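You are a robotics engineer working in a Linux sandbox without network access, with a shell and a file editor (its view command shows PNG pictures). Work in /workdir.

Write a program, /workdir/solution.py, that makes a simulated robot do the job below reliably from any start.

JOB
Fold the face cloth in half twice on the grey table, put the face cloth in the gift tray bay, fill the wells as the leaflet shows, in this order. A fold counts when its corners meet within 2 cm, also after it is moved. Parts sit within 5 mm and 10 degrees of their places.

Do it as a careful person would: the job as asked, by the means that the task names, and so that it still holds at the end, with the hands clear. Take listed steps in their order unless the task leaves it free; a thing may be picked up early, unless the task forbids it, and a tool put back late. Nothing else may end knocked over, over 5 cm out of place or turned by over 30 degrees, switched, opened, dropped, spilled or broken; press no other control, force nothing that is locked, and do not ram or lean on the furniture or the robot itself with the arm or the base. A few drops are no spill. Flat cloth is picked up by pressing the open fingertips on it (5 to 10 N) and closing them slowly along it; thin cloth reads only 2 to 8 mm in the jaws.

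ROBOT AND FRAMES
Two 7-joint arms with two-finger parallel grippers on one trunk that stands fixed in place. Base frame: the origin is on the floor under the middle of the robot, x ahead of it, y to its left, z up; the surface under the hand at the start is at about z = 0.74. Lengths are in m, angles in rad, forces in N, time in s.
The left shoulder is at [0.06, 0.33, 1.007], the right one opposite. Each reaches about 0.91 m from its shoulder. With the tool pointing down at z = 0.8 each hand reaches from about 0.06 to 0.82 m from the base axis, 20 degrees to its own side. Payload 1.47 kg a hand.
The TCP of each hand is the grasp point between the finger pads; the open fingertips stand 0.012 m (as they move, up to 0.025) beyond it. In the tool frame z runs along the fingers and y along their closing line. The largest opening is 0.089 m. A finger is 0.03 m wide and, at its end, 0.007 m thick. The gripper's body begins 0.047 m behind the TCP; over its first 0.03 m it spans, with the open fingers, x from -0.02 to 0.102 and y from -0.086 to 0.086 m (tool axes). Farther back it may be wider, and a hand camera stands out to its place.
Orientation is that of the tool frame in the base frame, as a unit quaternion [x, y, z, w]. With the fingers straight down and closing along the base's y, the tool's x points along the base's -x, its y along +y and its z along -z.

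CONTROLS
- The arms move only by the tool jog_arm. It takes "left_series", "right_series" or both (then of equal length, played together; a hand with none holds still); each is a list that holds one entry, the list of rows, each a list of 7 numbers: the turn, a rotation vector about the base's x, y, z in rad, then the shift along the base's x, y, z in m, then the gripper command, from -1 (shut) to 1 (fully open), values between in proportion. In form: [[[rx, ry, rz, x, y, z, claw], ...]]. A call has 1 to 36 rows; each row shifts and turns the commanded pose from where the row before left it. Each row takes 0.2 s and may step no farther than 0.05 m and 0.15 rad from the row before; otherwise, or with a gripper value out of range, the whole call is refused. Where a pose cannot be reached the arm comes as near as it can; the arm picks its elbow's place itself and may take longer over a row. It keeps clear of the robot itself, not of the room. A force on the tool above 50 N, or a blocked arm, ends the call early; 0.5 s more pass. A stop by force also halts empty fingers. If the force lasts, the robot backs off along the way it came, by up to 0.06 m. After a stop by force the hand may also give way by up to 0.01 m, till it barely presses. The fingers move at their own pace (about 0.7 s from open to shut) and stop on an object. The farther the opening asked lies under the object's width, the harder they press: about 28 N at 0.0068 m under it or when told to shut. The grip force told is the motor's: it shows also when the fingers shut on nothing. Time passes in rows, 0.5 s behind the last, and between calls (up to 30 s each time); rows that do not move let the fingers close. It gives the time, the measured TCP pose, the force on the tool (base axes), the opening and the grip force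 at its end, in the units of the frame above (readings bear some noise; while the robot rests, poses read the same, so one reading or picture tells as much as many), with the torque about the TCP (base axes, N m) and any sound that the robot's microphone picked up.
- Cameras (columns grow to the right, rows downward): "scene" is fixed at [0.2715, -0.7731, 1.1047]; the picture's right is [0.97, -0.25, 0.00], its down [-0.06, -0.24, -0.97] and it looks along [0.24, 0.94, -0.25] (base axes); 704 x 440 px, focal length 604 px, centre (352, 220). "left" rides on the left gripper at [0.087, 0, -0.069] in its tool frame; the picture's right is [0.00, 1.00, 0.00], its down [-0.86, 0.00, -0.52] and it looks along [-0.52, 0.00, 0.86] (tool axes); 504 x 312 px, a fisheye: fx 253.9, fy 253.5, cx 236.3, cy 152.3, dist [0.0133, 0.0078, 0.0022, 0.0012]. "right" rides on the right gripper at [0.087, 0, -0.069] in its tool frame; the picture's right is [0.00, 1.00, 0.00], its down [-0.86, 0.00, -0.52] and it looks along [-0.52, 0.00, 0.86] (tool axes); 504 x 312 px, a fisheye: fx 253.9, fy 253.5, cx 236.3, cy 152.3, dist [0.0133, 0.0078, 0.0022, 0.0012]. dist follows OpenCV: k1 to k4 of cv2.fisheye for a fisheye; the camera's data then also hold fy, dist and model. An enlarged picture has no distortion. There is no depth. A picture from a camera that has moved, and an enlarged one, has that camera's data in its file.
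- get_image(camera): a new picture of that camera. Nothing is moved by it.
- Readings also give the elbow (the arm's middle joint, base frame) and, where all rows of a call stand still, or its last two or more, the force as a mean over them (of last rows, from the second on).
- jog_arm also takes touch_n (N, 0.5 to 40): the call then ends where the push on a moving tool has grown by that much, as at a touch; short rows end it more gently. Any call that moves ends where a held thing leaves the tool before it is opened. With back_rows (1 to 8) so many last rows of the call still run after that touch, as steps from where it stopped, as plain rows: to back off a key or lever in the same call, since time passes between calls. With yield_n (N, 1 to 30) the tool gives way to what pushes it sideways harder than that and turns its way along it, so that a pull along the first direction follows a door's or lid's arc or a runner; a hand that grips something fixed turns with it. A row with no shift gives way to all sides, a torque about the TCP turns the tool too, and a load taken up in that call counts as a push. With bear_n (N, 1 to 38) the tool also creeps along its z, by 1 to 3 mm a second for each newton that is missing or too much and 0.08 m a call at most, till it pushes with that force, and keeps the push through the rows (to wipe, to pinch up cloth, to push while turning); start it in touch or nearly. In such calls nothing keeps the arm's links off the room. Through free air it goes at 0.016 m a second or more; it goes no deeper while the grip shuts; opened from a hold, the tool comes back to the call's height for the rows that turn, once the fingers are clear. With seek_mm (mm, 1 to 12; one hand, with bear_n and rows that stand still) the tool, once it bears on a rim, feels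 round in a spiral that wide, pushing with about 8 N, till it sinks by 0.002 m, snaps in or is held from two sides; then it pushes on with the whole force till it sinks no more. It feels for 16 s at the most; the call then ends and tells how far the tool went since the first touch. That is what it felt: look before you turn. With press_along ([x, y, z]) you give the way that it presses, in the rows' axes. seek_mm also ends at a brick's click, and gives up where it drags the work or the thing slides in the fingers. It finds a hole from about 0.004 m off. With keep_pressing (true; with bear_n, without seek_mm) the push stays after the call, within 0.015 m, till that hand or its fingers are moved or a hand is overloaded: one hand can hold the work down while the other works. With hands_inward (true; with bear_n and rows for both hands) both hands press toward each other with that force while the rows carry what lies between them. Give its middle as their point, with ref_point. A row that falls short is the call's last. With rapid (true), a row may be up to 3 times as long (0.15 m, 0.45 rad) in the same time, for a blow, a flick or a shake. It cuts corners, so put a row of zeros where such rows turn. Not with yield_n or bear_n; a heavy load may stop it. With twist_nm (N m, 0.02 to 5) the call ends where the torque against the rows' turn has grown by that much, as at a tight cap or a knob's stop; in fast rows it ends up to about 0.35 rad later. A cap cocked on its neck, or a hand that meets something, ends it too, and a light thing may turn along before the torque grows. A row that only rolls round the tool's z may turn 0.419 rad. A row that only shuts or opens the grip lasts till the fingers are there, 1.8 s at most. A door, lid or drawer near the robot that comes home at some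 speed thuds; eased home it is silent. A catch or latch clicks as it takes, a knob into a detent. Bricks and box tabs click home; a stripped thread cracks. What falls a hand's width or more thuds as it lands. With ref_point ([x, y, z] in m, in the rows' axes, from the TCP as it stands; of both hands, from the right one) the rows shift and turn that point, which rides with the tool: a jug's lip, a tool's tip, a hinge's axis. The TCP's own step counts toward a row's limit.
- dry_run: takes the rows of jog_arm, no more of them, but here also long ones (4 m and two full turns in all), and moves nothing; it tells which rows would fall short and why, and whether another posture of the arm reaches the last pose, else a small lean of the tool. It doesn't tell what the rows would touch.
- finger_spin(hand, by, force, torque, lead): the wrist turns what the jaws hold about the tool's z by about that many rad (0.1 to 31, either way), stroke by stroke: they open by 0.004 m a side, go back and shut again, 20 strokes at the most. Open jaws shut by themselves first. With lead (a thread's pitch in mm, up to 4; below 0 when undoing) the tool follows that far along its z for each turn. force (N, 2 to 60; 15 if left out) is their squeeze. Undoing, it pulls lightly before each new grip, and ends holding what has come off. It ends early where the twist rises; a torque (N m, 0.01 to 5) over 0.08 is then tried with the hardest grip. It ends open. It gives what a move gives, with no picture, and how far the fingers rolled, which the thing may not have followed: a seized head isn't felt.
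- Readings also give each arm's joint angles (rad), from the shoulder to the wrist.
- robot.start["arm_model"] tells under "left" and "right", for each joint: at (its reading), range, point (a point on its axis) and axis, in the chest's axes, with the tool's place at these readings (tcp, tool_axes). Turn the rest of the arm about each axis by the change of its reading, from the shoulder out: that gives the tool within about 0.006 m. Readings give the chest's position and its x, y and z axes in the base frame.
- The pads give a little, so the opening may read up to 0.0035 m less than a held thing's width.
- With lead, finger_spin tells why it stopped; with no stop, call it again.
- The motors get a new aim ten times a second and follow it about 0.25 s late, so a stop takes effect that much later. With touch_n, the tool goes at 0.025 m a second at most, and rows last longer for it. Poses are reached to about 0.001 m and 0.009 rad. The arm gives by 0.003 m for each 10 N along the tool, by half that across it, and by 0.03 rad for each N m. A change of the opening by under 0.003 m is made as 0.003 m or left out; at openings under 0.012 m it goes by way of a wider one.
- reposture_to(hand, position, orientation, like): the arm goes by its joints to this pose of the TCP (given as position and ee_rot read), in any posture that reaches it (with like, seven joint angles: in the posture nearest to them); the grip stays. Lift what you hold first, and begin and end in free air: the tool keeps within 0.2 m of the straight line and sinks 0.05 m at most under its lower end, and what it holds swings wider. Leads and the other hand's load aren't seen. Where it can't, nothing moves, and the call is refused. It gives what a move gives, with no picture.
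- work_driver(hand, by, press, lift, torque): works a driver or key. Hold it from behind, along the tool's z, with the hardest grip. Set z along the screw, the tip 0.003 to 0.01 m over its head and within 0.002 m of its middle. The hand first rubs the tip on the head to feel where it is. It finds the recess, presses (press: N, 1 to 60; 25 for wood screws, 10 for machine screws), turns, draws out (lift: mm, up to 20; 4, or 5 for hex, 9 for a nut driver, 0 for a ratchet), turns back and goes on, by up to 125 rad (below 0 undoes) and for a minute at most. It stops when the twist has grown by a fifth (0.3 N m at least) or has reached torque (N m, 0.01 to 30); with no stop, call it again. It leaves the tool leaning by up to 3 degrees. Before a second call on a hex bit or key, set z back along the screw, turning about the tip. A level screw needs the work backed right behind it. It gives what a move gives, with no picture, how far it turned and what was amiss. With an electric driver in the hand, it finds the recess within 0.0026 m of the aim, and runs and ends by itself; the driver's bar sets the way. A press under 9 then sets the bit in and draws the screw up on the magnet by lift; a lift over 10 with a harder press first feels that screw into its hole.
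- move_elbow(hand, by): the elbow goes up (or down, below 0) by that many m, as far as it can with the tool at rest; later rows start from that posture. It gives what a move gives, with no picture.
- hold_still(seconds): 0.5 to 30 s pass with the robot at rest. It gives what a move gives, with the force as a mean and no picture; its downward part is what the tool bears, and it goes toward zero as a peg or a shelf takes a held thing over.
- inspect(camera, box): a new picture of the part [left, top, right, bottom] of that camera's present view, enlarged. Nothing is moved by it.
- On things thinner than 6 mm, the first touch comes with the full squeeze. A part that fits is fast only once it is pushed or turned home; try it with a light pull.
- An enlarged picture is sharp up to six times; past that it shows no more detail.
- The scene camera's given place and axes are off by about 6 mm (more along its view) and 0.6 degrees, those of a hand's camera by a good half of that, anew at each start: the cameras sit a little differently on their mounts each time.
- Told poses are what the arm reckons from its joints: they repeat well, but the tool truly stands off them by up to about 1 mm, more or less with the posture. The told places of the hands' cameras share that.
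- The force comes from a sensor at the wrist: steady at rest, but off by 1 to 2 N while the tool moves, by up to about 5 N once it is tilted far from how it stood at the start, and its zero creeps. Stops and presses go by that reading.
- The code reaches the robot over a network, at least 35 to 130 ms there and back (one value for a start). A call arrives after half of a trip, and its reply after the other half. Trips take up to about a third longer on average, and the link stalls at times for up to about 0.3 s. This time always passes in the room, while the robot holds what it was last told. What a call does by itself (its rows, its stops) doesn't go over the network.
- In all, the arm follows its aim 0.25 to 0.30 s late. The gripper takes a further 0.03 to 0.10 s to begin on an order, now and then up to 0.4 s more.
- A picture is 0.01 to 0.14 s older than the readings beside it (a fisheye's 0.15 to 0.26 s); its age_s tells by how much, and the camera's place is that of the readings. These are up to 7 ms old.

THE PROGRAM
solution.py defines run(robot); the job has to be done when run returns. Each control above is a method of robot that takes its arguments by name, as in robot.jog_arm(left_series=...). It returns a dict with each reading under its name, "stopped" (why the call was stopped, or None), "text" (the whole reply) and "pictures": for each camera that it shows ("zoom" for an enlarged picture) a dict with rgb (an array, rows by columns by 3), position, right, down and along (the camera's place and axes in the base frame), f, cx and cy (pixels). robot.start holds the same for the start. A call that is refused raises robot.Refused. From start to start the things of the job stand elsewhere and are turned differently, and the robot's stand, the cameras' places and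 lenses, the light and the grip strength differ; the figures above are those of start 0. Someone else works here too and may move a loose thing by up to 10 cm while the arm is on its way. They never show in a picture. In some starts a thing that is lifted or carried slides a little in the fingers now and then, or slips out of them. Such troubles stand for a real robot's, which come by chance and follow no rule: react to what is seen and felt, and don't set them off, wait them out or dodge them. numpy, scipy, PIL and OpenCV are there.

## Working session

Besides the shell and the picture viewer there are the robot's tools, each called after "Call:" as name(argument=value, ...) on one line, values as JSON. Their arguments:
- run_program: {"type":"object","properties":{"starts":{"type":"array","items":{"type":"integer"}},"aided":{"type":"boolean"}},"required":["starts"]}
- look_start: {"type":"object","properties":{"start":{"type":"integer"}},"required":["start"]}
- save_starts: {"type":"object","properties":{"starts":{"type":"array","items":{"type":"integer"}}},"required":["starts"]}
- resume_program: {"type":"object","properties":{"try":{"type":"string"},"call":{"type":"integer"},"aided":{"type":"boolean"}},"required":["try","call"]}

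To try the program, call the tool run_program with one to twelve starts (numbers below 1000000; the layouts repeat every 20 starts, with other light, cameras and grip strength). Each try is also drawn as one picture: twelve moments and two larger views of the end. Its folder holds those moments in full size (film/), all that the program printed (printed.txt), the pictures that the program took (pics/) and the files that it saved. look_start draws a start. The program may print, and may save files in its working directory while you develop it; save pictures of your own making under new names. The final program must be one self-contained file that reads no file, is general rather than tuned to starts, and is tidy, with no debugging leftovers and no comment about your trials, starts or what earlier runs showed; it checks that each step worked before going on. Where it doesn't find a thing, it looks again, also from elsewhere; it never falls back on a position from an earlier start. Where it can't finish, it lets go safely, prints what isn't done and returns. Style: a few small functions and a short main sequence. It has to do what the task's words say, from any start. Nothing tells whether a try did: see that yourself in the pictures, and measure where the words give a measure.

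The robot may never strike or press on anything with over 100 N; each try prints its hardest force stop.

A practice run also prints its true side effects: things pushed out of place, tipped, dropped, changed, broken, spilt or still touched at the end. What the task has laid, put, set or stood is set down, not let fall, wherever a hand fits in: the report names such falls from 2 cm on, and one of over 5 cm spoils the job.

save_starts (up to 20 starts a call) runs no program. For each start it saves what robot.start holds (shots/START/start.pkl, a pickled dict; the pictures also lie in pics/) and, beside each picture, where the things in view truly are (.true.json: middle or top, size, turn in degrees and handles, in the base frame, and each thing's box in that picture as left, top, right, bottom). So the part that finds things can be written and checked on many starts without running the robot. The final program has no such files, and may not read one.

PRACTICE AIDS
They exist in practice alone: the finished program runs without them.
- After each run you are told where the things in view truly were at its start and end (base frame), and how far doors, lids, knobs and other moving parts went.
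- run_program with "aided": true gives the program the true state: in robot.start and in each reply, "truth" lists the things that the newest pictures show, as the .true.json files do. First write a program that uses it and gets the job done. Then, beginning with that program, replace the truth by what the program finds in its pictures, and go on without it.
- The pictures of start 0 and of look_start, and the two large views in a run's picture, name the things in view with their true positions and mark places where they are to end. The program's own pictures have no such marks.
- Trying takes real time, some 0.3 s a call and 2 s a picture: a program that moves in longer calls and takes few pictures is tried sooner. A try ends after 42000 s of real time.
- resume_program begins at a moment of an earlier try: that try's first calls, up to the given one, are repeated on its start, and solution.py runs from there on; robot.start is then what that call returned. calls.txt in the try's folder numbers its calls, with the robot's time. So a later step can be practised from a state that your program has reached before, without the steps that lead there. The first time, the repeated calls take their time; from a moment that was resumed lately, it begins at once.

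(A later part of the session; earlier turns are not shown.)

Call:
run_program(starts=[226,224,229,230,225,223,201,228,207,219,200,214], aided=true)

```text
start 226: the program ran to its end; ended at 184 s after 125 calls; force stops 0; side effects: none; picture: runs/042_start226/film.png
truly, at the start (base frame, m): face cloth middle [0.66, 0.334, 0.76], its own corners [[0.676, 0.407, 0.743], [0.604, 0.344, 0.743], [0.636, 0.192, 0.743], [0.762, 0.394, 0.744]], 36% lying open; grey table top [0.809, 0.311, 0.74], turned -90.0 degrees; gift tray bay top [0.726, 0.09, 0.744], turned -90.0 degrees; yellow guest soap middle [0.476, 0.134, 0.752], turned 97.0 degrees; orange guest soap middle [0.54, 0.046, 0.752], turned -81.0 degrees; red guest soap middle [0.571, 0.127, 0.752], turned -24.0 degrees; purple guest soap middle [0.586, -0.137, 0.752], turned -163.0 degrees; blue guest soap middle [0.459, -0.031, 0.752], turned 6.0 degrees; green guest soap middle [0.557, -0.02, 0.752], turned -103.0 degrees; bath oil vial middle [0.53, -0.085, 0.774], turned 2.0 degrees; bath oil vial middle [0.457, -0.142, 0.774], turned 156.0 degrees; lip balm stick middle [0.555, 0.197, 0.772], turned 36.0 degrees; lip balm stick middle [0.511, -0.165, 0.772], turned -50.0 degrees; lip balm stick middle [0.462, 0.083, 0.772], turned -50.0 degrees; yellow soap strip middle [0.699, -0.236, 0.747], turned -1.0 degrees; purple soap strip middle [0.699, -0.28, 0.747], turned 0.0 degrees
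truly, at the end (base frame, m): face cloth middle [0.727, 0.096, 0.756], its own corners [[0.791, 0.162, 0.748], [0.791, 0.153, 0.768], [0.786, 0.168, 0.764], [0.787, 0.167, 0.758]], 26% lying open; grey table top [0.809, 0.311, 0.74], turned -90.0 degrees; gift tray bay top [0.726, 0.09, 0.744], turned -90.0 degrees; yellow guest soap middle [0.476, 0.134, 0.752], turned 97.0 degrees; orange guest soap middle [0.54, 0.046, 0.752], turned -81.0 degrees; red guest soap middle [0.571, 0.127, 0.752], turned -24.0 degrees; purple guest soap middle [0.586, -0.137, 0.752], turned -163.0 degrees; blue guest soap middle [0.459, -0.031, 0.752], turned 6.0 degrees; green guest soap middle [0.557, -0.02, 0.752], turned -103.0 degrees; bath oil vial middle [0.53, -0.085, 0.774], turned 2.0 degrees; bath oil vial middle [0.457, -0.142, 0.774], turned 156.0 degrees; lip balm stick middle [0.48, 0.03, 0.772], turned 31.0 degrees; lip balm stick middle [0.511, -0.165, 0.772], turned -50.0 degrees; lip balm stick middle [0.462, 0.083, 0.772], turned -50.0 degrees; gift tray middle [0.726, 0.013, 0.752], turned -90.0 degrees; blue soap strip middle [0.699, -0.41, 0.747], turned 0.0 degrees

start 224: the program ran to its end; ended at 192 s after 128 calls; force stops 0; side effects: none; picture: runs/042_start224/film.png
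truly, at the start (base frame, m): face cloth middle [0.51, 0.184, 0.76], its own corners [[0.526, 0.257, 0.743], [0.454, 0.194, 0.743], [0.486, 0.043, 0.743], [0.612, 0.244, 0.744]], 36% lying open; grey table top [0.659, 0.161, 0.74], turned -90.0 degrees; gift tray bay top [0.576, -0.059, 0.744], turned -90.0 degrees; yellow guest soap middle [0.304, 0.12, 0.752], turned 173.0 degrees; orange guest soap middle [0.34, -0.091, 0.752], turned 80.0 degrees; red guest soap middle [0.394, -0.003, 0.752], turned 126.0 degrees; purple guest soap middle [0.425, -0.269, 0.752], turned 109.0 degrees; blue guest soap middle [0.35, -0.251, 0.752], turned -59.0 degrees; green guest soap middle [0.406, -0.13, 0.752], turned -99.0 degrees; bath oil vial middle [0.4, -0.071, 0.774], turned -99.0 degrees; bath oil vial middle [0.326, -0.311, 0.774], turned 28.0 degrees; lip balm stick middle [0.397, -0.183, 0.772], turned 25.0 degrees; lip balm stick middle [0.355, -0.148, 0.772], turned -122.0 degrees; lip balm stick middle [0.45, -0.201, 0.772], turned -94.0 degrees; yellow soap strip middle [0.549, -0.386, 0.747], turned -1.0 degrees; gift tray middle [0.576, -0.137, 0.752], turned -90.0 degrees
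truly, at the end (base frame, m): face cloth middle [0.579, -0.058, 0.756], its own corners [[0.643, 0.005, 0.748], [0.64, 0.002, 0.767], [0.64, 0.015, 0.763], [0.639, 0.013, 0.757]], 26% lying open; grey table top [0.659, 0.161, 0.74], turned -90.0 degrees; gift tray bay top [0.576, -0.059, 0.744], turned -90.0 degrees; yellow guest soap middle [0.321, 0.077, 0.752], turned 178.0 degrees; orange guest soap middle [0.34, -0.091, 0.752], turned 80.0 degrees; red guest soap middle [0.394, -0.003, 0.752], turned 126.0 degrees; purple guest soap middle [0.425, -0.269, 0.752], turned 109.0 degrees; blue guest soap middle [0.35, -0.251, 0.752], turned -59.0 degrees; green guest soap middle [0.406, -0.13, 0.752], turned -99.0 degrees; bath oil vial middle [0.4, -0.071, 0.774], turned -99.0 degrees; bath oil vial middle [0.326, -0.311, 0.774], turned 28.0 degrees; lip balm stick middle [0.397, -0.183, 0.772], turned 25.0 degrees; lip balm stick middle [0.355, -0.148, 0.772], turned -122.0 degrees; lip balm stick middle [0.45, -0.201, 0.772], turned -94.0 degrees; gift tray middle [0.576, -0.137, 0.752], turned -90.0 degrees; purple soap strip middle [0.549, -0.43, 0.747], turned 0.0 degrees

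start 229: the program ran to its end; ended at 222 s after 135 calls; force stops 0; side effects: none; picture: runs/042_start229/film.png
truly, at the start (base frame, m): face cloth middle [0.56, 0.284, 0.76], its own corners [[0.576, 0.357, 0.743], [0.504, 0.294, 0.743], [0.536, 0.143, 0.743], [0.662, 0.344, 0.744]], 36% lying open; grey table top [0.709, 0.261, 0.74], turned -90.0 degrees; gift tray bay top [0.626, 0.041, 0.744], turned -90.0 degrees; yellow guest soap middle [0.485, 0.047, 0.752], turned 71.0 degrees; orange guest soap middle [0.379, -0.011, 0.752], turned -50.0 degrees; red guest soap middle [0.346, 0.123, 0.752], turned 153.0 degrees; purple guest soap middle [0.48, -0.149, 0.752], turned -2.0 degrees; blue guest soap middle [0.412, -0.16, 0.752], turned 104.0 degrees; green guest soap middle [0.423, -0.085, 0.752], turned -86.0 degrees; bath oil vial middle [0.419, 0.132, 0.774], turned 90.0 degrees; bath oil vial middle [0.351, -0.117, 0.774], turned -85.0 degrees; lip balm stick middle [0.486, 0.152, 0.772], turned -148.0 degrees; lip balm stick middle [0.472, 0.104, 0.772], turned -137.0 degrees; lip balm stick middle [0.478, -0.075, 0.772], turned 31.0 degrees; gift tray middle [0.626, -0.037, 0.752], turned -90.0 degrees; yellow soap strip middle [0.599, -0.286, 0.747], turned -1.0 degrees
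truly, at the end (base frame, m): face cloth middle [0.625, 0.045, 0.756], its own corners [[0.69, 0.108, 0.748], [0.685, 0.104, 0.767], [0.688, 0.116, 0.764], [0.688, 0.116, 0.758]], 26% lying open; grey table top [0.709, 0.261, 0.74], turned -90.0 degrees; gift tray bay top [0.626, 0.041, 0.744], turned -90.0 degrees; yellow guest soap middle [0.485, 0.047, 0.752], turned 71.0 degrees; orange guest soap middle [0.379, -0.011, 0.752], turned -50.0 degrees; red guest soap middle [0.346, 0.123, 0.752], turned 153.0 degrees; purple guest soap middle [0.48, -0.149, 0.752], turned -2.0 degrees; blue guest soap middle [0.412, -0.16, 0.752], turned 104.0 degrees; green guest soap middle [0.423, -0.085, 0.752], turned -86.0 degrees; bath oil vial middle [0.418, 0.118, 0.774], turned 90.0 degrees; bath oil vial middle [0.351, -0.117, 0.774], turned -85.0 degrees; lip balm stick middle [0.418, 0.057, 0.772], turned 176.0 degrees; lip balm stick middle [0.472, 0.104, 0.772], turned -137.0 degrees; lip balm stick middle [0.478, -0.075, 0.772], turned 31.0 degrees; gift tray middle [0.626, -0.037, 0.752], turned -90.0 degrees; orange soap strip middle [0.599, -0.417, 0.747], turned -1.0 degrees

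start 230: the program ran to its end; ended at 234 s after 146 calls; force stops 0; side effects: none; picture: runs/042_start230/film.png
truly, at the start (base frame, m): face cloth middle [0.51, 0.234, 0.76], its own corners [[0.526, 0.307, 0.743], [0.454, 0.244, 0.743], [0.486, 0.093, 0.743], [0.612, 0.294, 0.744]], 36% lying open; grey table top [0.659, 0.211, 0.74], turned -90.0 degrees; gift tray bay top [0.576, -0.009, 0.744], turned -90.0 degrees; yellow guest soap middle [0.422, 0.025, 0.752], turned 76.0 degrees; orange guest soap middle [0.343, 0.006, 0.752], turned -145.0 degrees; red guest soap middle [0.357, 0.084, 0.752], turned 97.0 degrees; purple guest soap middle [0.422, -0.217, 0.752], turned -167.0 degrees; blue guest soap middle [0.359, -0.186, 0.752], turned 91.0 degrees; green guest soap middle [0.365, -0.107, 0.752], turned 85.0 degrees; bath oil vial middle [0.442, 0.105, 0.774], turned 73.0 degrees; bath oil vial middle [0.405, -0.052, 0.774], turned -52.0 degrees; lip balm stick middle [0.307, 0.151, 0.772], turned 24.0 degrees; lip balm stick middle [0.305, -0.262, 0.772], turned 177.0 degrees; lip balm stick middle [0.303, -0.137, 0.772], turned -89.0 degrees; gift tray middle [0.576, -0.087, 0.752], turned -90.0 degrees; yellow soap strip middle [0.549, -0.336, 0.747], turned -1.0 degrees
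truly, at the end (base frame, m): face cloth middle [0.577, -0.005, 0.757], its own corners [[0.642, 0.054, 0.748], [0.639, 0.056, 0.767], [0.641, 0.068, 0.762], [0.635, 0.063, 0.755]], 27% lying open; grey table top [0.659, 0.211, 0.74], turned -90.0 degrees; gift tray bay top [0.576, -0.009, 0.744], turned -90.0 degrees; yellow guest soap middle [0.422, 0.025, 0.752], turned 76.0 degrees; orange guest soap middle [0.343, 0.006, 0.752], turned -145.0 degrees; red guest soap middle [0.357, 0.084, 0.752], turned 97.0 degrees; purple guest soap middle [0.422, -0.217, 0.752], turned -167.0 degrees; blue guest soap middle [0.359, -0.186, 0.752], turned 91.0 degrees; green guest soap middle [0.365, -0.107, 0.752], turned 85.0 degrees; bath oil vial middle [0.323, -0.056, 0.774], turned 73.0 degrees; bath oil vial middle [0.405, -0.052, 0.774], turned -52.0 degrees; lip balm stick middle [0.428, -0.106, 0.772], turned 34.0 degrees; lip balm stick middle [0.305, -0.262, 0.772], turned 177.0 degrees; lip balm stick middle [0.303, -0.137, 0.772], turned -89.0 degrees; gift tray middle [0.576, -0.087, 0.752], turned -90.0 degrees; green soap strip middle [0.549, -0.423, 0.747], turned 1.0 degrees

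start 225: the program ran to its end; ended at 177 s after 118 calls; force stops 0; side effects: none; picture: runs/042_start225/film.png
truly, at the start (base frame, m): face cloth middle [0.66, 0.334, 0.76], its own corners [[0.676, 0.407, 0.743], [0.604, 0.344, 0.743], [0.636, 0.193, 0.743], [0.762, 0.394, 0.744]], 36% lying open; grey table top [0.809, 0.311, 0.74], turned -90.0 degrees; gift tray bay top [0.726, 0.091, 0.744], turned -90.0 degrees; yellow guest soap middle [0.448, 0.199, 0.752], turned -61.0 degrees; orange guest soap middle [0.483, 0.058, 0.752], turned 109.0 degrees; red guest soap middle [0.527, 0.186, 0.752], turned 51.0 degrees; purple guest soap middle [0.5, -0.133, 0.752], turned 105.0 degrees; blue guest soap middle [0.58, 0.029, 0.752], turned -26.0 degrees; green guest soap middle [0.569, -0.047, 0.752], turned -19.0 degrees; bath oil vial middle [0.53, 0.118, 0.774], turned -94.0 degrees; bath oil vial middle [0.505, -0.079, 0.774], turned -17.0 degrees; lip balm stick middle [0.487, 0.116, 0.772], turned -113.0 degrees; lip balm stick middle [0.557, -0.124, 0.772], turned 95.0 degrees; lip balm stick middle [0.505, -0.008, 0.772], turned 20.0 degrees; yellow soap strip middle [0.699, -0.236, 0.747], turned -1.0 degrees; purple soap strip middle [0.699, -0.279, 0.747], turned 0.0 degrees
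truly, at the end (base frame, m): face cloth middle [0.727, 0.098, 0.756], its own corners [[0.789, 0.166, 0.748], [0.787, 0.156, 0.768], [0.787, 0.171, 0.764], [0.786, 0.173, 0.758]], 27% lying open; grey table top [0.809, 0.311, 0.74], turned -90.0 degrees; gift tray bay top [0.726, 0.091, 0.744], turned -90.0 degrees; yellow guest soap middle [0.448, 0.199, 0.752], turned -61.0 degrees; orange guest soap middle [0.483, 0.058, 0.752], turned 109.0 degrees; red guest soap middle [0.527, 0.186, 0.752], turned 51.0 degrees; purple guest soap middle [0.5, -0.133, 0.752], turned 105.0 degrees; blue guest soap middle [0.58, 0.029, 0.752], turned -26.0 degrees; green guest soap middle [0.569, -0.047, 0.752], turned -19.0 degrees; bath oil vial middle [0.53, 0.118, 0.774], turned -94.0 degrees; bath oil vial middle [0.505, -0.079, 0.774], turned -17.0 degrees; lip balm stick middle [0.487, 0.116, 0.772], turned -113.0 degrees; lip balm stick middle [0.557, -0.124, 0.772], turned 95.0 degrees; lip balm stick middle [0.505, -0.008, 0.772], turned 20.0 degrees; gift tray middle [0.726, 0.013, 0.752], turned -90.0 degrees; gift leaflet middle [0.987, 0.08, 0.873], turned -101.0 degrees

start 223: the program ran to its end; ended at 195 s after 125 calls; force stops 0; side effects: none; picture: runs/042_start223/film.png
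truly, at the start (base frame, m): face cloth middle [0.61, 0.384, 0.76], its own corners [[0.626, 0.457, 0.743], [0.554, 0.394, 0.743], [0.586, 0.243, 0.743], [0.712, 0.444, 0.744]], 36% lying open; grey table top [0.759, 0.361, 0.74], turned -90.0 degrees; gift tray bay top [0.676, 0.141, 0.744], turned -90.0 degrees; yellow guest soap middle [0.463, 0.241, 0.752], turned -67.0 degrees; orange guest soap middle [0.444, -0.084, 0.752], turned -134.0 degrees; red guest soap middle [0.509, 0.168, 0.752], turned 169.0 degrees; purple guest soap middle [0.524, 0.06, 0.752], turned 170.0 degrees; blue guest soap middle [0.428, 0.052, 0.752], turned -47.0 degrees; green guest soap middle [0.528, 0.244, 0.752], turned -91.0 degrees; bath oil vial middle [0.411, 0.139, 0.774], turned 178.0 degrees; bath oil vial middle [0.436, -0.019, 0.774], turned 98.0 degrees; lip balm stick middle [0.4, 0.233, 0.772], turned -170.0 degrees; lip balm stick middle [0.442, 0.181, 0.772], turned -96.0 degrees; lip balm stick middle [0.479, -0.017, 0.772], turned 16.0 degrees; yellow soap strip middle [0.649, -0.186, 0.747], turned -1.0 degrees; purple soap strip middle [0.649, -0.229, 0.747], turned 0.0 degrees
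truly, at the end (base frame, m): face cloth middle [0.675, 0.143, 0.756], its own corners [[0.743, 0.204, 0.748], [0.74, 0.199, 0.767], [0.737, 0.214, 0.763], [0.737, 0.211, 0.757]], 26% lying open; grey table top [0.759, 0.361, 0.74], turned -90.0 degrees; gift tray bay top [0.676, 0.141, 0.744], turned -90.0 degrees; yellow guest soap middle [0.463, 0.241, 0.752], turned -67.0 degrees; orange guest soap middle [0.444, -0.084, 0.752], turned -134.0 degrees; red guest soap middle [0.509, 0.168, 0.752], turned 169.0 degrees; purple guest soap middle [0.524, 0.06, 0.752], turned 170.0 degrees; blue guest soap middle [0.428, 0.052, 0.752], turned -47.0 degrees; green guest soap middle [0.528, 0.244, 0.752], turned -91.0 degrees; bath oil vial middle [0.411, 0.139, 0.774], turned 178.0 degrees; bath oil vial middle [0.436, -0.019, 0.774], turned 98.0 degrees; lip balm stick middle [0.468, 0.118, 0.772], turned -170.0 degrees; lip balm stick middle [0.442, 0.181, 0.772], turned -96.0 degrees; lip balm stick middle [0.479, -0.017, 0.772], turned 16.0 degrees; gift tray middle [0.676, 0.063, 0.752], turned -90.0 degrees; gift leaflet middle [0.903, 0.093, 0.873], turned -88.0 degrees

start 201: the program ran to its end; ended at 197 s after 118 calls; force stops 0; side effects: none; picture: runs/042_start201/film.png
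truly, at the start (base frame, m): face cloth middle [0.66, 0.234, 0.76], its own corners [[0.676, 0.307, 0.743], [0.604, 0.244, 0.743], [0.636, 0.093, 0.743], [0.762, 0.294, 0.744]], 36% lying open; grey table top [0.809, 0.211, 0.74], turned -90.0 degrees; gift tray bay top [0.726, -0.009, 0.744], turned -90.0 degrees; yellow guest soap middle [0.579, 0.034, 0.752], turned 156.0 degrees; orange guest soap middle [0.525, -0.276, 0.752], turned 79.0 degrees; red guest soap middle [0.568, 0.101, 0.752], turned -31.0 degrees; purple guest soap middle [0.497, 0.105, 0.752], turned -23.0 degrees; blue guest soap middle [0.516, -0.14, 0.752], turned 87.0 degrees; green guest soap middle [0.54, -0.044, 0.752], turned -143.0 degrees; bath oil vial middle [0.569, -0.222, 0.774], turned 165.0 degrees; bath oil vial middle [0.47, -0.245, 0.774], turned 148.0 degrees; lip balm stick middle [0.568, -0.128, 0.772], turned 81.0 degrees; lip balm stick middle [0.463, -0.183, 0.772], turned -126.0 degrees; lip balm stick middle [0.463, -0.071, 0.772], turned 82.0 degrees; gift tray middle [0.726, -0.087, 0.752], turned -90.0 degrees; yellow soap strip middle [0.699, -0.336, 0.747], turned -1.0 degrees
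truly, at the end (base frame, m): face cloth middle [0.727, -0.003, 0.756], its own corners [[0.791, 0.064, 0.748], [0.787, 0.054, 0.768], [0.785, 0.069, 0.764], [0.785, 0.071, 0.758]], 27% lying open; grey table top [0.809, 0.211, 0.74], turned -90.0 degrees; gift tray bay top [0.726, -0.009, 0.744], turned -90.0 degrees; yellow guest soap middle [0.579, 0.034, 0.752], turned 156.0 degrees; orange guest soap middle [0.525, -0.276, 0.752], turned 79.0 degrees; red guest soap middle [0.568, 0.101, 0.752], turned -31.0 degrees; purple guest soap middle [0.497, 0.105, 0.752], turned -23.0 degrees; blue guest soap middle [0.516, -0.14, 0.752], turned 87.0 degrees; green guest soap middle [0.54, -0.044, 0.752], turned -143.0 degrees; bath oil vial middle [0.569, -0.222, 0.774], turned 165.0 degrees; bath oil vial middle [0.47, -0.245, 0.774], turned 148.0 degrees; lip balm stick middle [0.568, -0.128, 0.772], turned 81.0 degrees; lip balm stick middle [0.463, -0.183, 0.772], turned -126.0 degrees; lip balm stick middle [0.463, -0.071, 0.772], turned 82.0 degrees; gift tray middle [0.726, -0.087, 0.752], turned -90.0 degrees; gift leaflet middle [0.965, 0.047, 0.873], turned -85.0 degrees

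start 228: the program ran to its end; ended at 206 s after 128 calls; force stops 0; side effects: none; picture: runs/042_start228/film.png
truly, at the start (base frame, m): face cloth middle [0.61, 0.234, 0.76], its own corners [[0.626, 0.307, 0.743], [0.554, 0.244, 0.743], [0.586, 0.093, 0.743], [0.712, 0.294, 0.744]], 36% lying open; grey table top [0.759, 0.211, 0.74], turned -90.0 degrees; gift tray bay top [0.676, -0.009, 0.744], turned -90.0 degrees; yellow guest soap middle [0.492, 0.019, 0.752], turned 163.0 degrees; orange guest soap middle [0.412, -0.001, 0.752], turned 79.0 degrees; red guest soap middle [0.521, 0.103, 0.752], turned 167.0 degrees; purple guest soap middle [0.441, -0.249, 0.752], turned -121.0 degrees; blue guest soap middle [0.433, -0.171, 0.752], turned -123.0 degrees; green guest soap middle [0.484, -0.107, 0.752], turned 81.0 degrees; bath oil vial middle [0.405, 0.172, 0.774], turned -11.0 degrees; bath oil vial middle [0.512, -0.037, 0.774], turned -44.0 degrees; lip balm stick middle [0.521, -0.229, 0.772], turned -156.0 degrees; lip balm stick middle [0.533, -0.104, 0.772], turned 28.0 degrees; lip balm stick middle [0.427, -0.096, 0.772], turned 53.0 degrees; gift tray middle [0.676, -0.087, 0.752], turned -90.0 degrees; yellow soap strip middle [0.649, -0.336, 0.747], turned -1.0 degrees
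truly, at the end (base frame, m): face cloth middle [0.679, -0.005, 0.756], its own corners [[0.744, 0.06, 0.748], [0.742, 0.053, 0.767], [0.737, 0.068, 0.763], [0.737, 0.067, 0.756]], 26% lying open; grey table top [0.759, 0.211, 0.74], turned -90.0 degrees; gift tray bay top [0.676, -0.009, 0.744], turned -90.0 degrees; yellow guest soap middle [0.492, 0.019, 0.752], turned 163.0 degrees; orange guest soap middle [0.412, -0.001, 0.752], turned 79.0 degrees; red guest soap middle [0.521, 0.103, 0.752], turned 167.0 degrees; purple guest soap middle [0.441, -0.249, 0.752], turned -121.0 degrees; blue guest soap middle [0.433, -0.171, 0.752], turned -123.0 degrees; green guest soap middle [0.484, -0.107, 0.752], turned 81.0 degrees; bath oil vial middle [0.421, 0.066, 0.774], turned -10.0 degrees; bath oil vial middle [0.512, -0.037, 0.774], turned -44.0 degrees; lip balm stick middle [0.521, -0.229, 0.772], turned -156.0 degrees; lip balm stick middle [0.533, -0.104, 0.772], turned 28.0 degrees; lip balm stick middle [0.427, -0.096, 0.772], turned 53.0 degrees; gift tray middle [0.676, -0.087, 0.752], turned -90.0 degrees; green soap strip middle [0.649, -0.423, 0.747], turned 1.0 degrees

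start 207: the program ran to its end; ended at 180 s after 115 calls; force stops 0; side effects: none; picture: runs/042_start207/film.png
truly, at the start (base frame, m): face cloth middle [0.56, 0.284, 0.76], its own corners [[0.576, 0.357, 0.743], [0.504, 0.294, 0.743], [0.536, 0.143, 0.743], [0.662, 0.344, 0.744]], 36% lying open; grey table top [0.709, 0.261, 0.74], turned -90.0 degrees; gift tray bay top [0.626, 0.041, 0.744], turned -90.0 degrees; yellow guest soap middle [0.475, 0.143, 0.752], turned -92.0 degrees; orange guest soap middle [0.374, -0.003, 0.752], turned -148.0 degrees; red guest soap middle [0.407, 0.144, 0.752], turned 48.0 degrees; purple guest soap middle [0.473, -0.158, 0.752], turned 107.0 degrees; blue guest soap middle [0.41, -0.125, 0.752], turned 88.0 degrees; green guest soap middle [0.479, 0.007, 0.752], turned 90.0 degrees; bath oil vial middle [0.424, 0.071, 0.774], turned -85.0 degrees; bath oil vial middle [0.365, -0.183, 0.774], turned 40.0 degrees; lip balm stick middle [0.459, -0.042, 0.772], turned 154.0 degrees; lip balm stick middle [0.43, 0.016, 0.772], turned -109.0 degrees; lip balm stick middle [0.4, -0.076, 0.772], turned 54.0 degrees; yellow soap strip middle [0.599, -0.286, 0.747], turned -1.0 degrees; purple soap strip middle [0.599, -0.33, 0.747], turned 0.0 degrees
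truly, at the end (base frame, m): face cloth middle [0.624, 0.047, 0.756], its own corners [[0.692, 0.107, 0.749], [0.683, 0.104, 0.767], [0.685, 0.117, 0.763], [0.689, 0.116, 0.756]], 28% lying open; grey table top [0.709, 0.261, 0.74], turned -90.0 degrees; gift tray bay top [0.626, 0.041, 0.744], turned -90.0 degrees; yellow guest soap middle [0.475, 0.143, 0.752], turned -92.0 degrees; orange guest soap middle [0.374, -0.003, 0.752], turned -148.0 degrees; red guest soap middle [0.407, 0.144, 0.752], turned 48.0 degrees; purple guest soap middle [0.473, -0.158, 0.752], turned 107.0 degrees; blue guest soap middle [0.41, -0.125, 0.752], turned 88.0 degrees; green guest soap middle [0.479, 0.007, 0.752], turned 90.0 degrees; bath oil vial middle [0.424, 0.071, 0.774], turned -85.0 degrees; bath oil vial middle [0.365, -0.183, 0.774], turned 40.0 degrees; lip balm stick middle [0.459, -0.042, 0.772], turned 154.0 degrees; lip balm stick middle [0.43, 0.016, 0.772], turned -109.0 degrees; lip balm stick middle [0.4, -0.076, 0.772], turned 54.0 degrees; gift tray middle [0.626, -0.037, 0.752], turned -90.0 degrees; orange soap strip middle [0.599, -0.417, 0.747], turned -1.0 degrees

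start 219: the program ran to its end; ended at 215 s after 138 calls; force stops 0; side effects: none; picture: runs/042_start219/film.png
truly, at the start (base frame, m): face cloth middle [0.56, 0.334, 0.76], its own corners [[0.576, 0.407, 0.743], [0.504, 0.344, 0.743], [0.536, 0.192, 0.743], [0.662, 0.394, 0.744]], 36% lying open; grey table top [0.709, 0.311, 0.74], turned -90.0 degrees; gift tray bay top [0.626, 0.09, 0.744], turned -90.0 degrees; yellow guest soap middle [0.464, 0.094, 0.752], turned 76.0 degrees; orange guest soap middle [0.403, 0.067, 0.752], turned 85.0 degrees; red guest soap middle [0.362, 0.191, 0.752], turned -151.0 degrees; purple guest soap middle [0.487, -0.084, 0.752], turned 104.0 degrees; blue guest soap middle [0.343, -0.005, 0.752], turned 61.0 degrees; green guest soap middle [0.427, -0.013, 0.752], turned 97.0 degrees; bath oil vial middle [0.379, 0.122, 0.774], turned 147.0 degrees; bath oil vial middle [0.364, -0.104, 0.774], turned 82.0 degrees; lip balm stick middle [0.451, 0.15, 0.772], turned -87.0 degrees; lip balm stick middle [0.476, 0.302, 0.772], turned -79.0 degrees; lip balm stick middle [0.458, 0.202, 0.772], turned -67.0 degrees; gift tray middle [0.626, 0.013, 0.752], turned -90.0 degrees; yellow soap strip middle [0.599, -0.236, 0.747], turned -1.0 degrees
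truly, at the end (base frame, m): face cloth middle [0.628, 0.095, 0.756], its own corners [[0.692, 0.16, 0.747], [0.686, 0.152, 0.767], [0.688, 0.167, 0.763], [0.692, 0.164, 0.756]], 27% lying open; grey table top [0.709, 0.311, 0.74], turned -90.0 degrees; gift tray bay top [0.626, 0.09, 0.744], turned -90.0 degrees; yellow guest soap middle [0.464, 0.094, 0.752], turned 76.0 degrees; orange guest soap middle [0.403, 0.067, 0.752], turned 85.0 degrees; red guest soap middle [0.362, 0.191, 0.752], turned -151.0 degrees; purple guest soap middle [0.487, -0.084, 0.752], turned 104.0 degrees; blue guest soap middle [0.343, -0.005, 0.752], turned 61.0 degrees; green guest soap middle [0.427, -0.013, 0.752], turned 97.0 degrees; bath oil vial middle [0.379, 0.122, 0.774], turned 147.0 degrees; bath oil vial middle [0.364, -0.104, 0.774], turned 82.0 degrees; lip balm stick middle [0.451, 0.15, 0.772], turned -87.0 degrees; lip balm stick middle [0.422, -0.078, 0.772], turned -124.0 degrees; lip balm stick middle [0.478, 0.031, 0.772], turned -68.0 degrees; gift tray middle [0.626, 0.013, 0.752], turned -90.0 degrees; blue soap strip middle [0.599, -0.41, 0.747], turned 0.0 degrees

start 200: the program ran to its end; ended at 223 s after 143 calls; force stops 0; side effects: none; picture: runs/042_start200/film.png
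truly, at the start (base frame, m): face cloth middle [0.56, 0.334, 0.76], its own corners [[0.576, 0.407, 0.743], [0.504, 0.344, 0.743], [0.536, 0.193, 0.743], [0.662, 0.394, 0.744]], 36% lying open; grey table top [0.709, 0.311, 0.74], turned -90.0 degrees; gift tray bay top [0.626, 0.091, 0.744], turned -90.0 degrees; yellow guest soap middle [0.447, 0.114, 0.752], turned 146.0 degrees; orange guest soap middle [0.39, 0.038, 0.752], turned 7.0 degrees; red guest soap middle [0.371, 0.165, 0.752], turned -144.0 degrees; purple guest soap middle [0.429, -0.128, 0.752], turned -21.0 degrees; blue guest soap middle [0.405, -0.046, 0.752], turned -168.0 degrees; green guest soap middle [0.49, -0.047, 0.752], turned 87.0 degrees; bath oil vial middle [0.432, 0.182, 0.774], turned 108.0 degrees; bath oil vial middle [0.367, -0.132, 0.774], turned -144.0 degrees; lip balm stick middle [0.492, 0.181, 0.772], turned 75.0 degrees; lip balm stick middle [0.473, 0.042, 0.772], turned -123.0 degrees; lip balm stick middle [0.347, -0.022, 0.772], turned 83.0 degrees; gift tray middle [0.626, 0.013, 0.752], turned -90.0 degrees; teal t-shirt middle [0.762, 0.54, 0.775], its own corners (two of the hem, then the upper outer ends) [[0.681, 0.546, 0.742], [0.758, 0.561, 0.742], [0.778, 0.443, 0.741], [0.702, 0.614, 0.743]], the middle of its top edge [0.841, 0.485, 0.741], 17% lying open
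truly, at the end (base frame, m): face cloth middle [0.623, 0.098, 0.757], its own corners [[0.682, 0.168, 0.747], [0.682, 0.159, 0.768], [0.682, 0.173, 0.764], [0.679, 0.173, 0.757]], 26% lying open; grey table top [0.709, 0.311, 0.74], turned -90.0 degrees; gift tray bay top [0.626, 0.091, 0.744], turned -90.0 degrees; yellow guest soap middle [0.447, 0.114, 0.752], turned 146.0 degrees; orange guest soap middle [0.39, 0.038, 0.752], turned 7.0 degrees; red guest soap middle [0.371, 0.165, 0.752], turned -144.0 degrees; purple guest soap middle [0.429, -0.128, 0.752], turned -21.0 degrees; blue guest soap middle [0.405, -0.046, 0.752], turned -168.0 degrees; green guest soap middle [0.49, -0.047, 0.752], turned 87.0 degrees; bath oil vial middle [0.372, 0.099, 0.774], turned 108.0 degrees; bath oil vial middle [0.367, -0.132, 0.774], turned -144.0 degrees; lip balm stick middle [0.481, 0.163, 0.772], turned 75.0 degrees; lip balm stick middle [0.473, 0.042, 0.772], turned -123.0 degrees; lip balm stick middle [0.347, -0.022, 0.772], turned 83.0 degrees; gift tray middle [0.626, 0.013, 0.752], turned -90.0 degrees; blue soap strip middle [0.599, -0.41, 0.747], turned 0.0 degrees

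start 214: the program ran to its end; ended at 470 s after 305 calls; force stops 0; side effects: none; picture: runs/042_start214/film.png
truly, at the start (base frame, m): face cloth middle [0.553, 0.189, 0.772], its own corners [[0.578, 0.255, 0.743], [0.504, 0.194, 0.743], [0.539, 0.093, 0.743], [0.658, 0.201, 0.747]], 25% lying open; grey table top [0.709, 0.161, 0.74], turned -90.0 degrees; gift tray bay top [0.626, -0.059, 0.744], turned -90.0 degrees; yellow guest soap middle [0.476, -0.069, 0.752], turned 111.0 degrees; orange guest soap middle [0.39, -0.091, 0.752], turned 90.0 degrees; red guest soap middle [0.445, 0.015, 0.752], turned -143.0 degrees; purple guest soap middle [0.483, -0.287, 0.752], turned 118.0 degrees; blue guest soap middle [0.391, -0.21, 0.752], turned -103.0 degrees; green guest soap middle [0.451, -0.157, 0.752], turned 92.0 degrees; bath oil vial middle [0.366, -0.035, 0.774], turned -174.0 degrees; bath oil vial middle [0.407, -0.265, 0.774], turned -51.0 degrees; lip balm stick middle [0.393, 0.009, 0.772], turned 87.0 degrees; lip balm stick middle [0.466, -0.233, 0.772], turned -18.0 degrees; yellow soap strip middle [0.599, -0.386, 0.747], turned -1.0 degrees; purple soap strip middle [0.599, -0.43, 0.747], turned 0.0 degrees; gift tray middle [0.626, -0.137, 0.752], turned -90.0 degrees
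truly, at the end (base frame, m): face cloth middle [0.63, -0.05, 0.756], its own corners [[0.696, 0.017, 0.751], [0.688, 0.021, 0.765], [0.69, 0.009, 0.767], [0.699, 0.009, 0.747]], 27% lying open; grey table top [0.709, 0.161, 0.74], turned -90.0 degrees; gift tray bay top [0.626, -0.059, 0.744], turned -90.0 degrees; yellow guest soap middle [0.476, -0.069, 0.752], turned 111.0 degrees; orange guest soap middle [0.387, -0.097, 0.752], turned 88.0 degrees; red guest soap middle [0.407, -0.066, 0.752], turned -131.0 degrees; purple guest soap middle [0.37, -0.151, 0.752], turned 92.0 degrees; blue guest soap middle [0.391, -0.21, 0.752], turned -103.0 degrees; green guest soap middle [0.483, -0.21, 0.752], turned 93.0 degrees; bath oil vial middle [0.366, -0.035, 0.774], turned -174.0 degrees; bath oil vial middle [0.445, -0.125, 0.774], turned -32.0 degrees; lip balm stick middle [0.393, 0.009, 0.772], turned 87.0 degrees; lip balm stick middle [0.442, -0.278, 0.772], turned 93.0 degrees; lip balm stick middle [0.419, -0.039, 0.772], turned -18.0 degrees; gift tray middle [0.626, -0.137, 0.752], turned -90.0 degrees; purple soap strip middle [0.599, -0.43, 0.747], turned 0.0 degrees
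```

```bash
cd /workdir && grep -n "END_GOAL" src/*.py && python t43.py 042 | tail -30; wc -l prog.py
```

```text
src/f_cloth.py:118:END_GOAL = (0.055, 0.001)  # where the held end is let go: how far short of the one below it, and how far toward the far side
src/f_cloth.py:321:        way = (end - END_GRIP) * toward(strip.along) + END_GOAL[1] * toward(strip.along - 90)
src/f_cloth.py:327:    arms.move(arc(left_end(arms, strip) - END_GOAL[0] - shallow, (0.9, 1)), step=0.035)
042 200  L286 W139 a 95 BL ( 67,133) BR ( 56,-145) Lf ( -7,  5) R (  9, 13) w [8.7] | BLmv (  3,-15) top ( -7,  6) 3rd ( -2, 14) 2nd ( -5,  6) | end (  0, -9) (  0,  5) ( -3,  5) 14
042 201  L284 W138 a 94 BL ( 68,135) BR ( 60,-142) Lf ( -6,  4) R (  8, 12) w [10.5] | BLmv (  3,-15) top ( -6, -3) 3rd ( -3,  8) 2nd ( -6,  5) | end ( -4,-10) ( -6,  5) ( -6,  7) 17
042 207  L287 W140 a 97 BL ( 70,133) BR ( 59,-142) Lf ( -6,  8) R ( 11, 14) w [8.9] | BLmv (  1, -9) top (-10, -1) 3rd ( -5,  9) 2nd ( -5,  8) | end ( -9, -3) ( -7, 10) ( -3,  9) 13
042 214  L281 W139 a 88 BL ( 66,135) BR ( 64,-141) Lf ( -1,  4) R (  4, 10) w [10.8] | BLmv (  3,-14) top ( -6, -0) 3rd ( -3,  9) 2nd ( -1,  4) | end ( -9,  0) (-11, 12) ( -3,  8) 16
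042 219  L285 W139 a 97 BL ( 69,132) BR ( 59,-141) Lf ( -4,  5) R (  9, 10) w [8.3] | BLmv ( -1,-16) top ( -6, -3) 3rd ( -3,  9) 2nd ( -4,  5) | end ( -6, -8) ( -4,  7) (  0,  4) 15
042 223  L282 W139 a 92 BL ( 67,134) BR ( 61,-142) Lf ( -8,  2) R (  3,  9) w [10.5] | BLmv (  3,-14) top ( -4, -2) 3rd ( -3,  9) 2nd ( -7,  4) | end ( -3, -5) ( -6, 10) ( -6,  7) 15
042 224  L283 W138 a 95 BL ( 68,134) BR ( 59,-144) Lf ( -6,  4) R (  8, 12) w [10.7] | BLmv (  2,-15) top ( -5,  6) 3rd ( -1, 13) 2nd ( -5,  6) | end ( -3, -3) ( -3, 10) ( -4,  8) 13
042 225  L287 W140 a 95 BL ( 68,134) BR ( 59,-145) Lf ( -5,  3) R (  9, 13) w [10.8] | BLmv (  1,-16) top ( -4,  1) 3rd ( -0, 11) 2nd ( -5,  5) | end ( -2,-10) ( -2,  5) ( -3,  7) 17
042 226  L280 W136 a 93 BL ( 69,136) BR ( 64,-141) Lf ( -6,  2) R (  4, 10) w [8.8] | BLmv (  1,-15) top ( -2, -5) 3rd ( -3,  7) 2nd ( -6,  3) | end (  0, -9) ( -5,  6) ( -4,  5) 16
042 228  L281 W138 a 92 BL ( 67,137) BR ( 65,-138) Lf ( -7,  0) R (  1,  8) w [10.5] | BLmv (  1,-13) top ( -1, -6) 3rd ( -2,  6) 2nd ( -6,  2) | end ( -2, -7) ( -7,  8) ( -7,  7) 16
042 229  L284 W139 a 95 BL ( 67,133) BR ( 58,-143) Lf ( -4,  4) R ( 10, 11) w [10.7] | BLmv ( -0,-16) top ( -4,  1) 3rd (  2, 11) 2nd ( -3,  5) | end ( -5, -4) ( -2,  8) ( -2,  8) 12
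042 230  L286 W138 a 94 BL ( 67,131) BR ( 58,-146) Lf ( -8,  5) R (  7, 13) w [9.5] | BLmv (  0,-10) top ( -6,  6) 3rd ( -1, 14) 2nd ( -8,  7) | end ( -3,  2) ( -1, 14) ( -7,  9) 14
1634 prog.py
```

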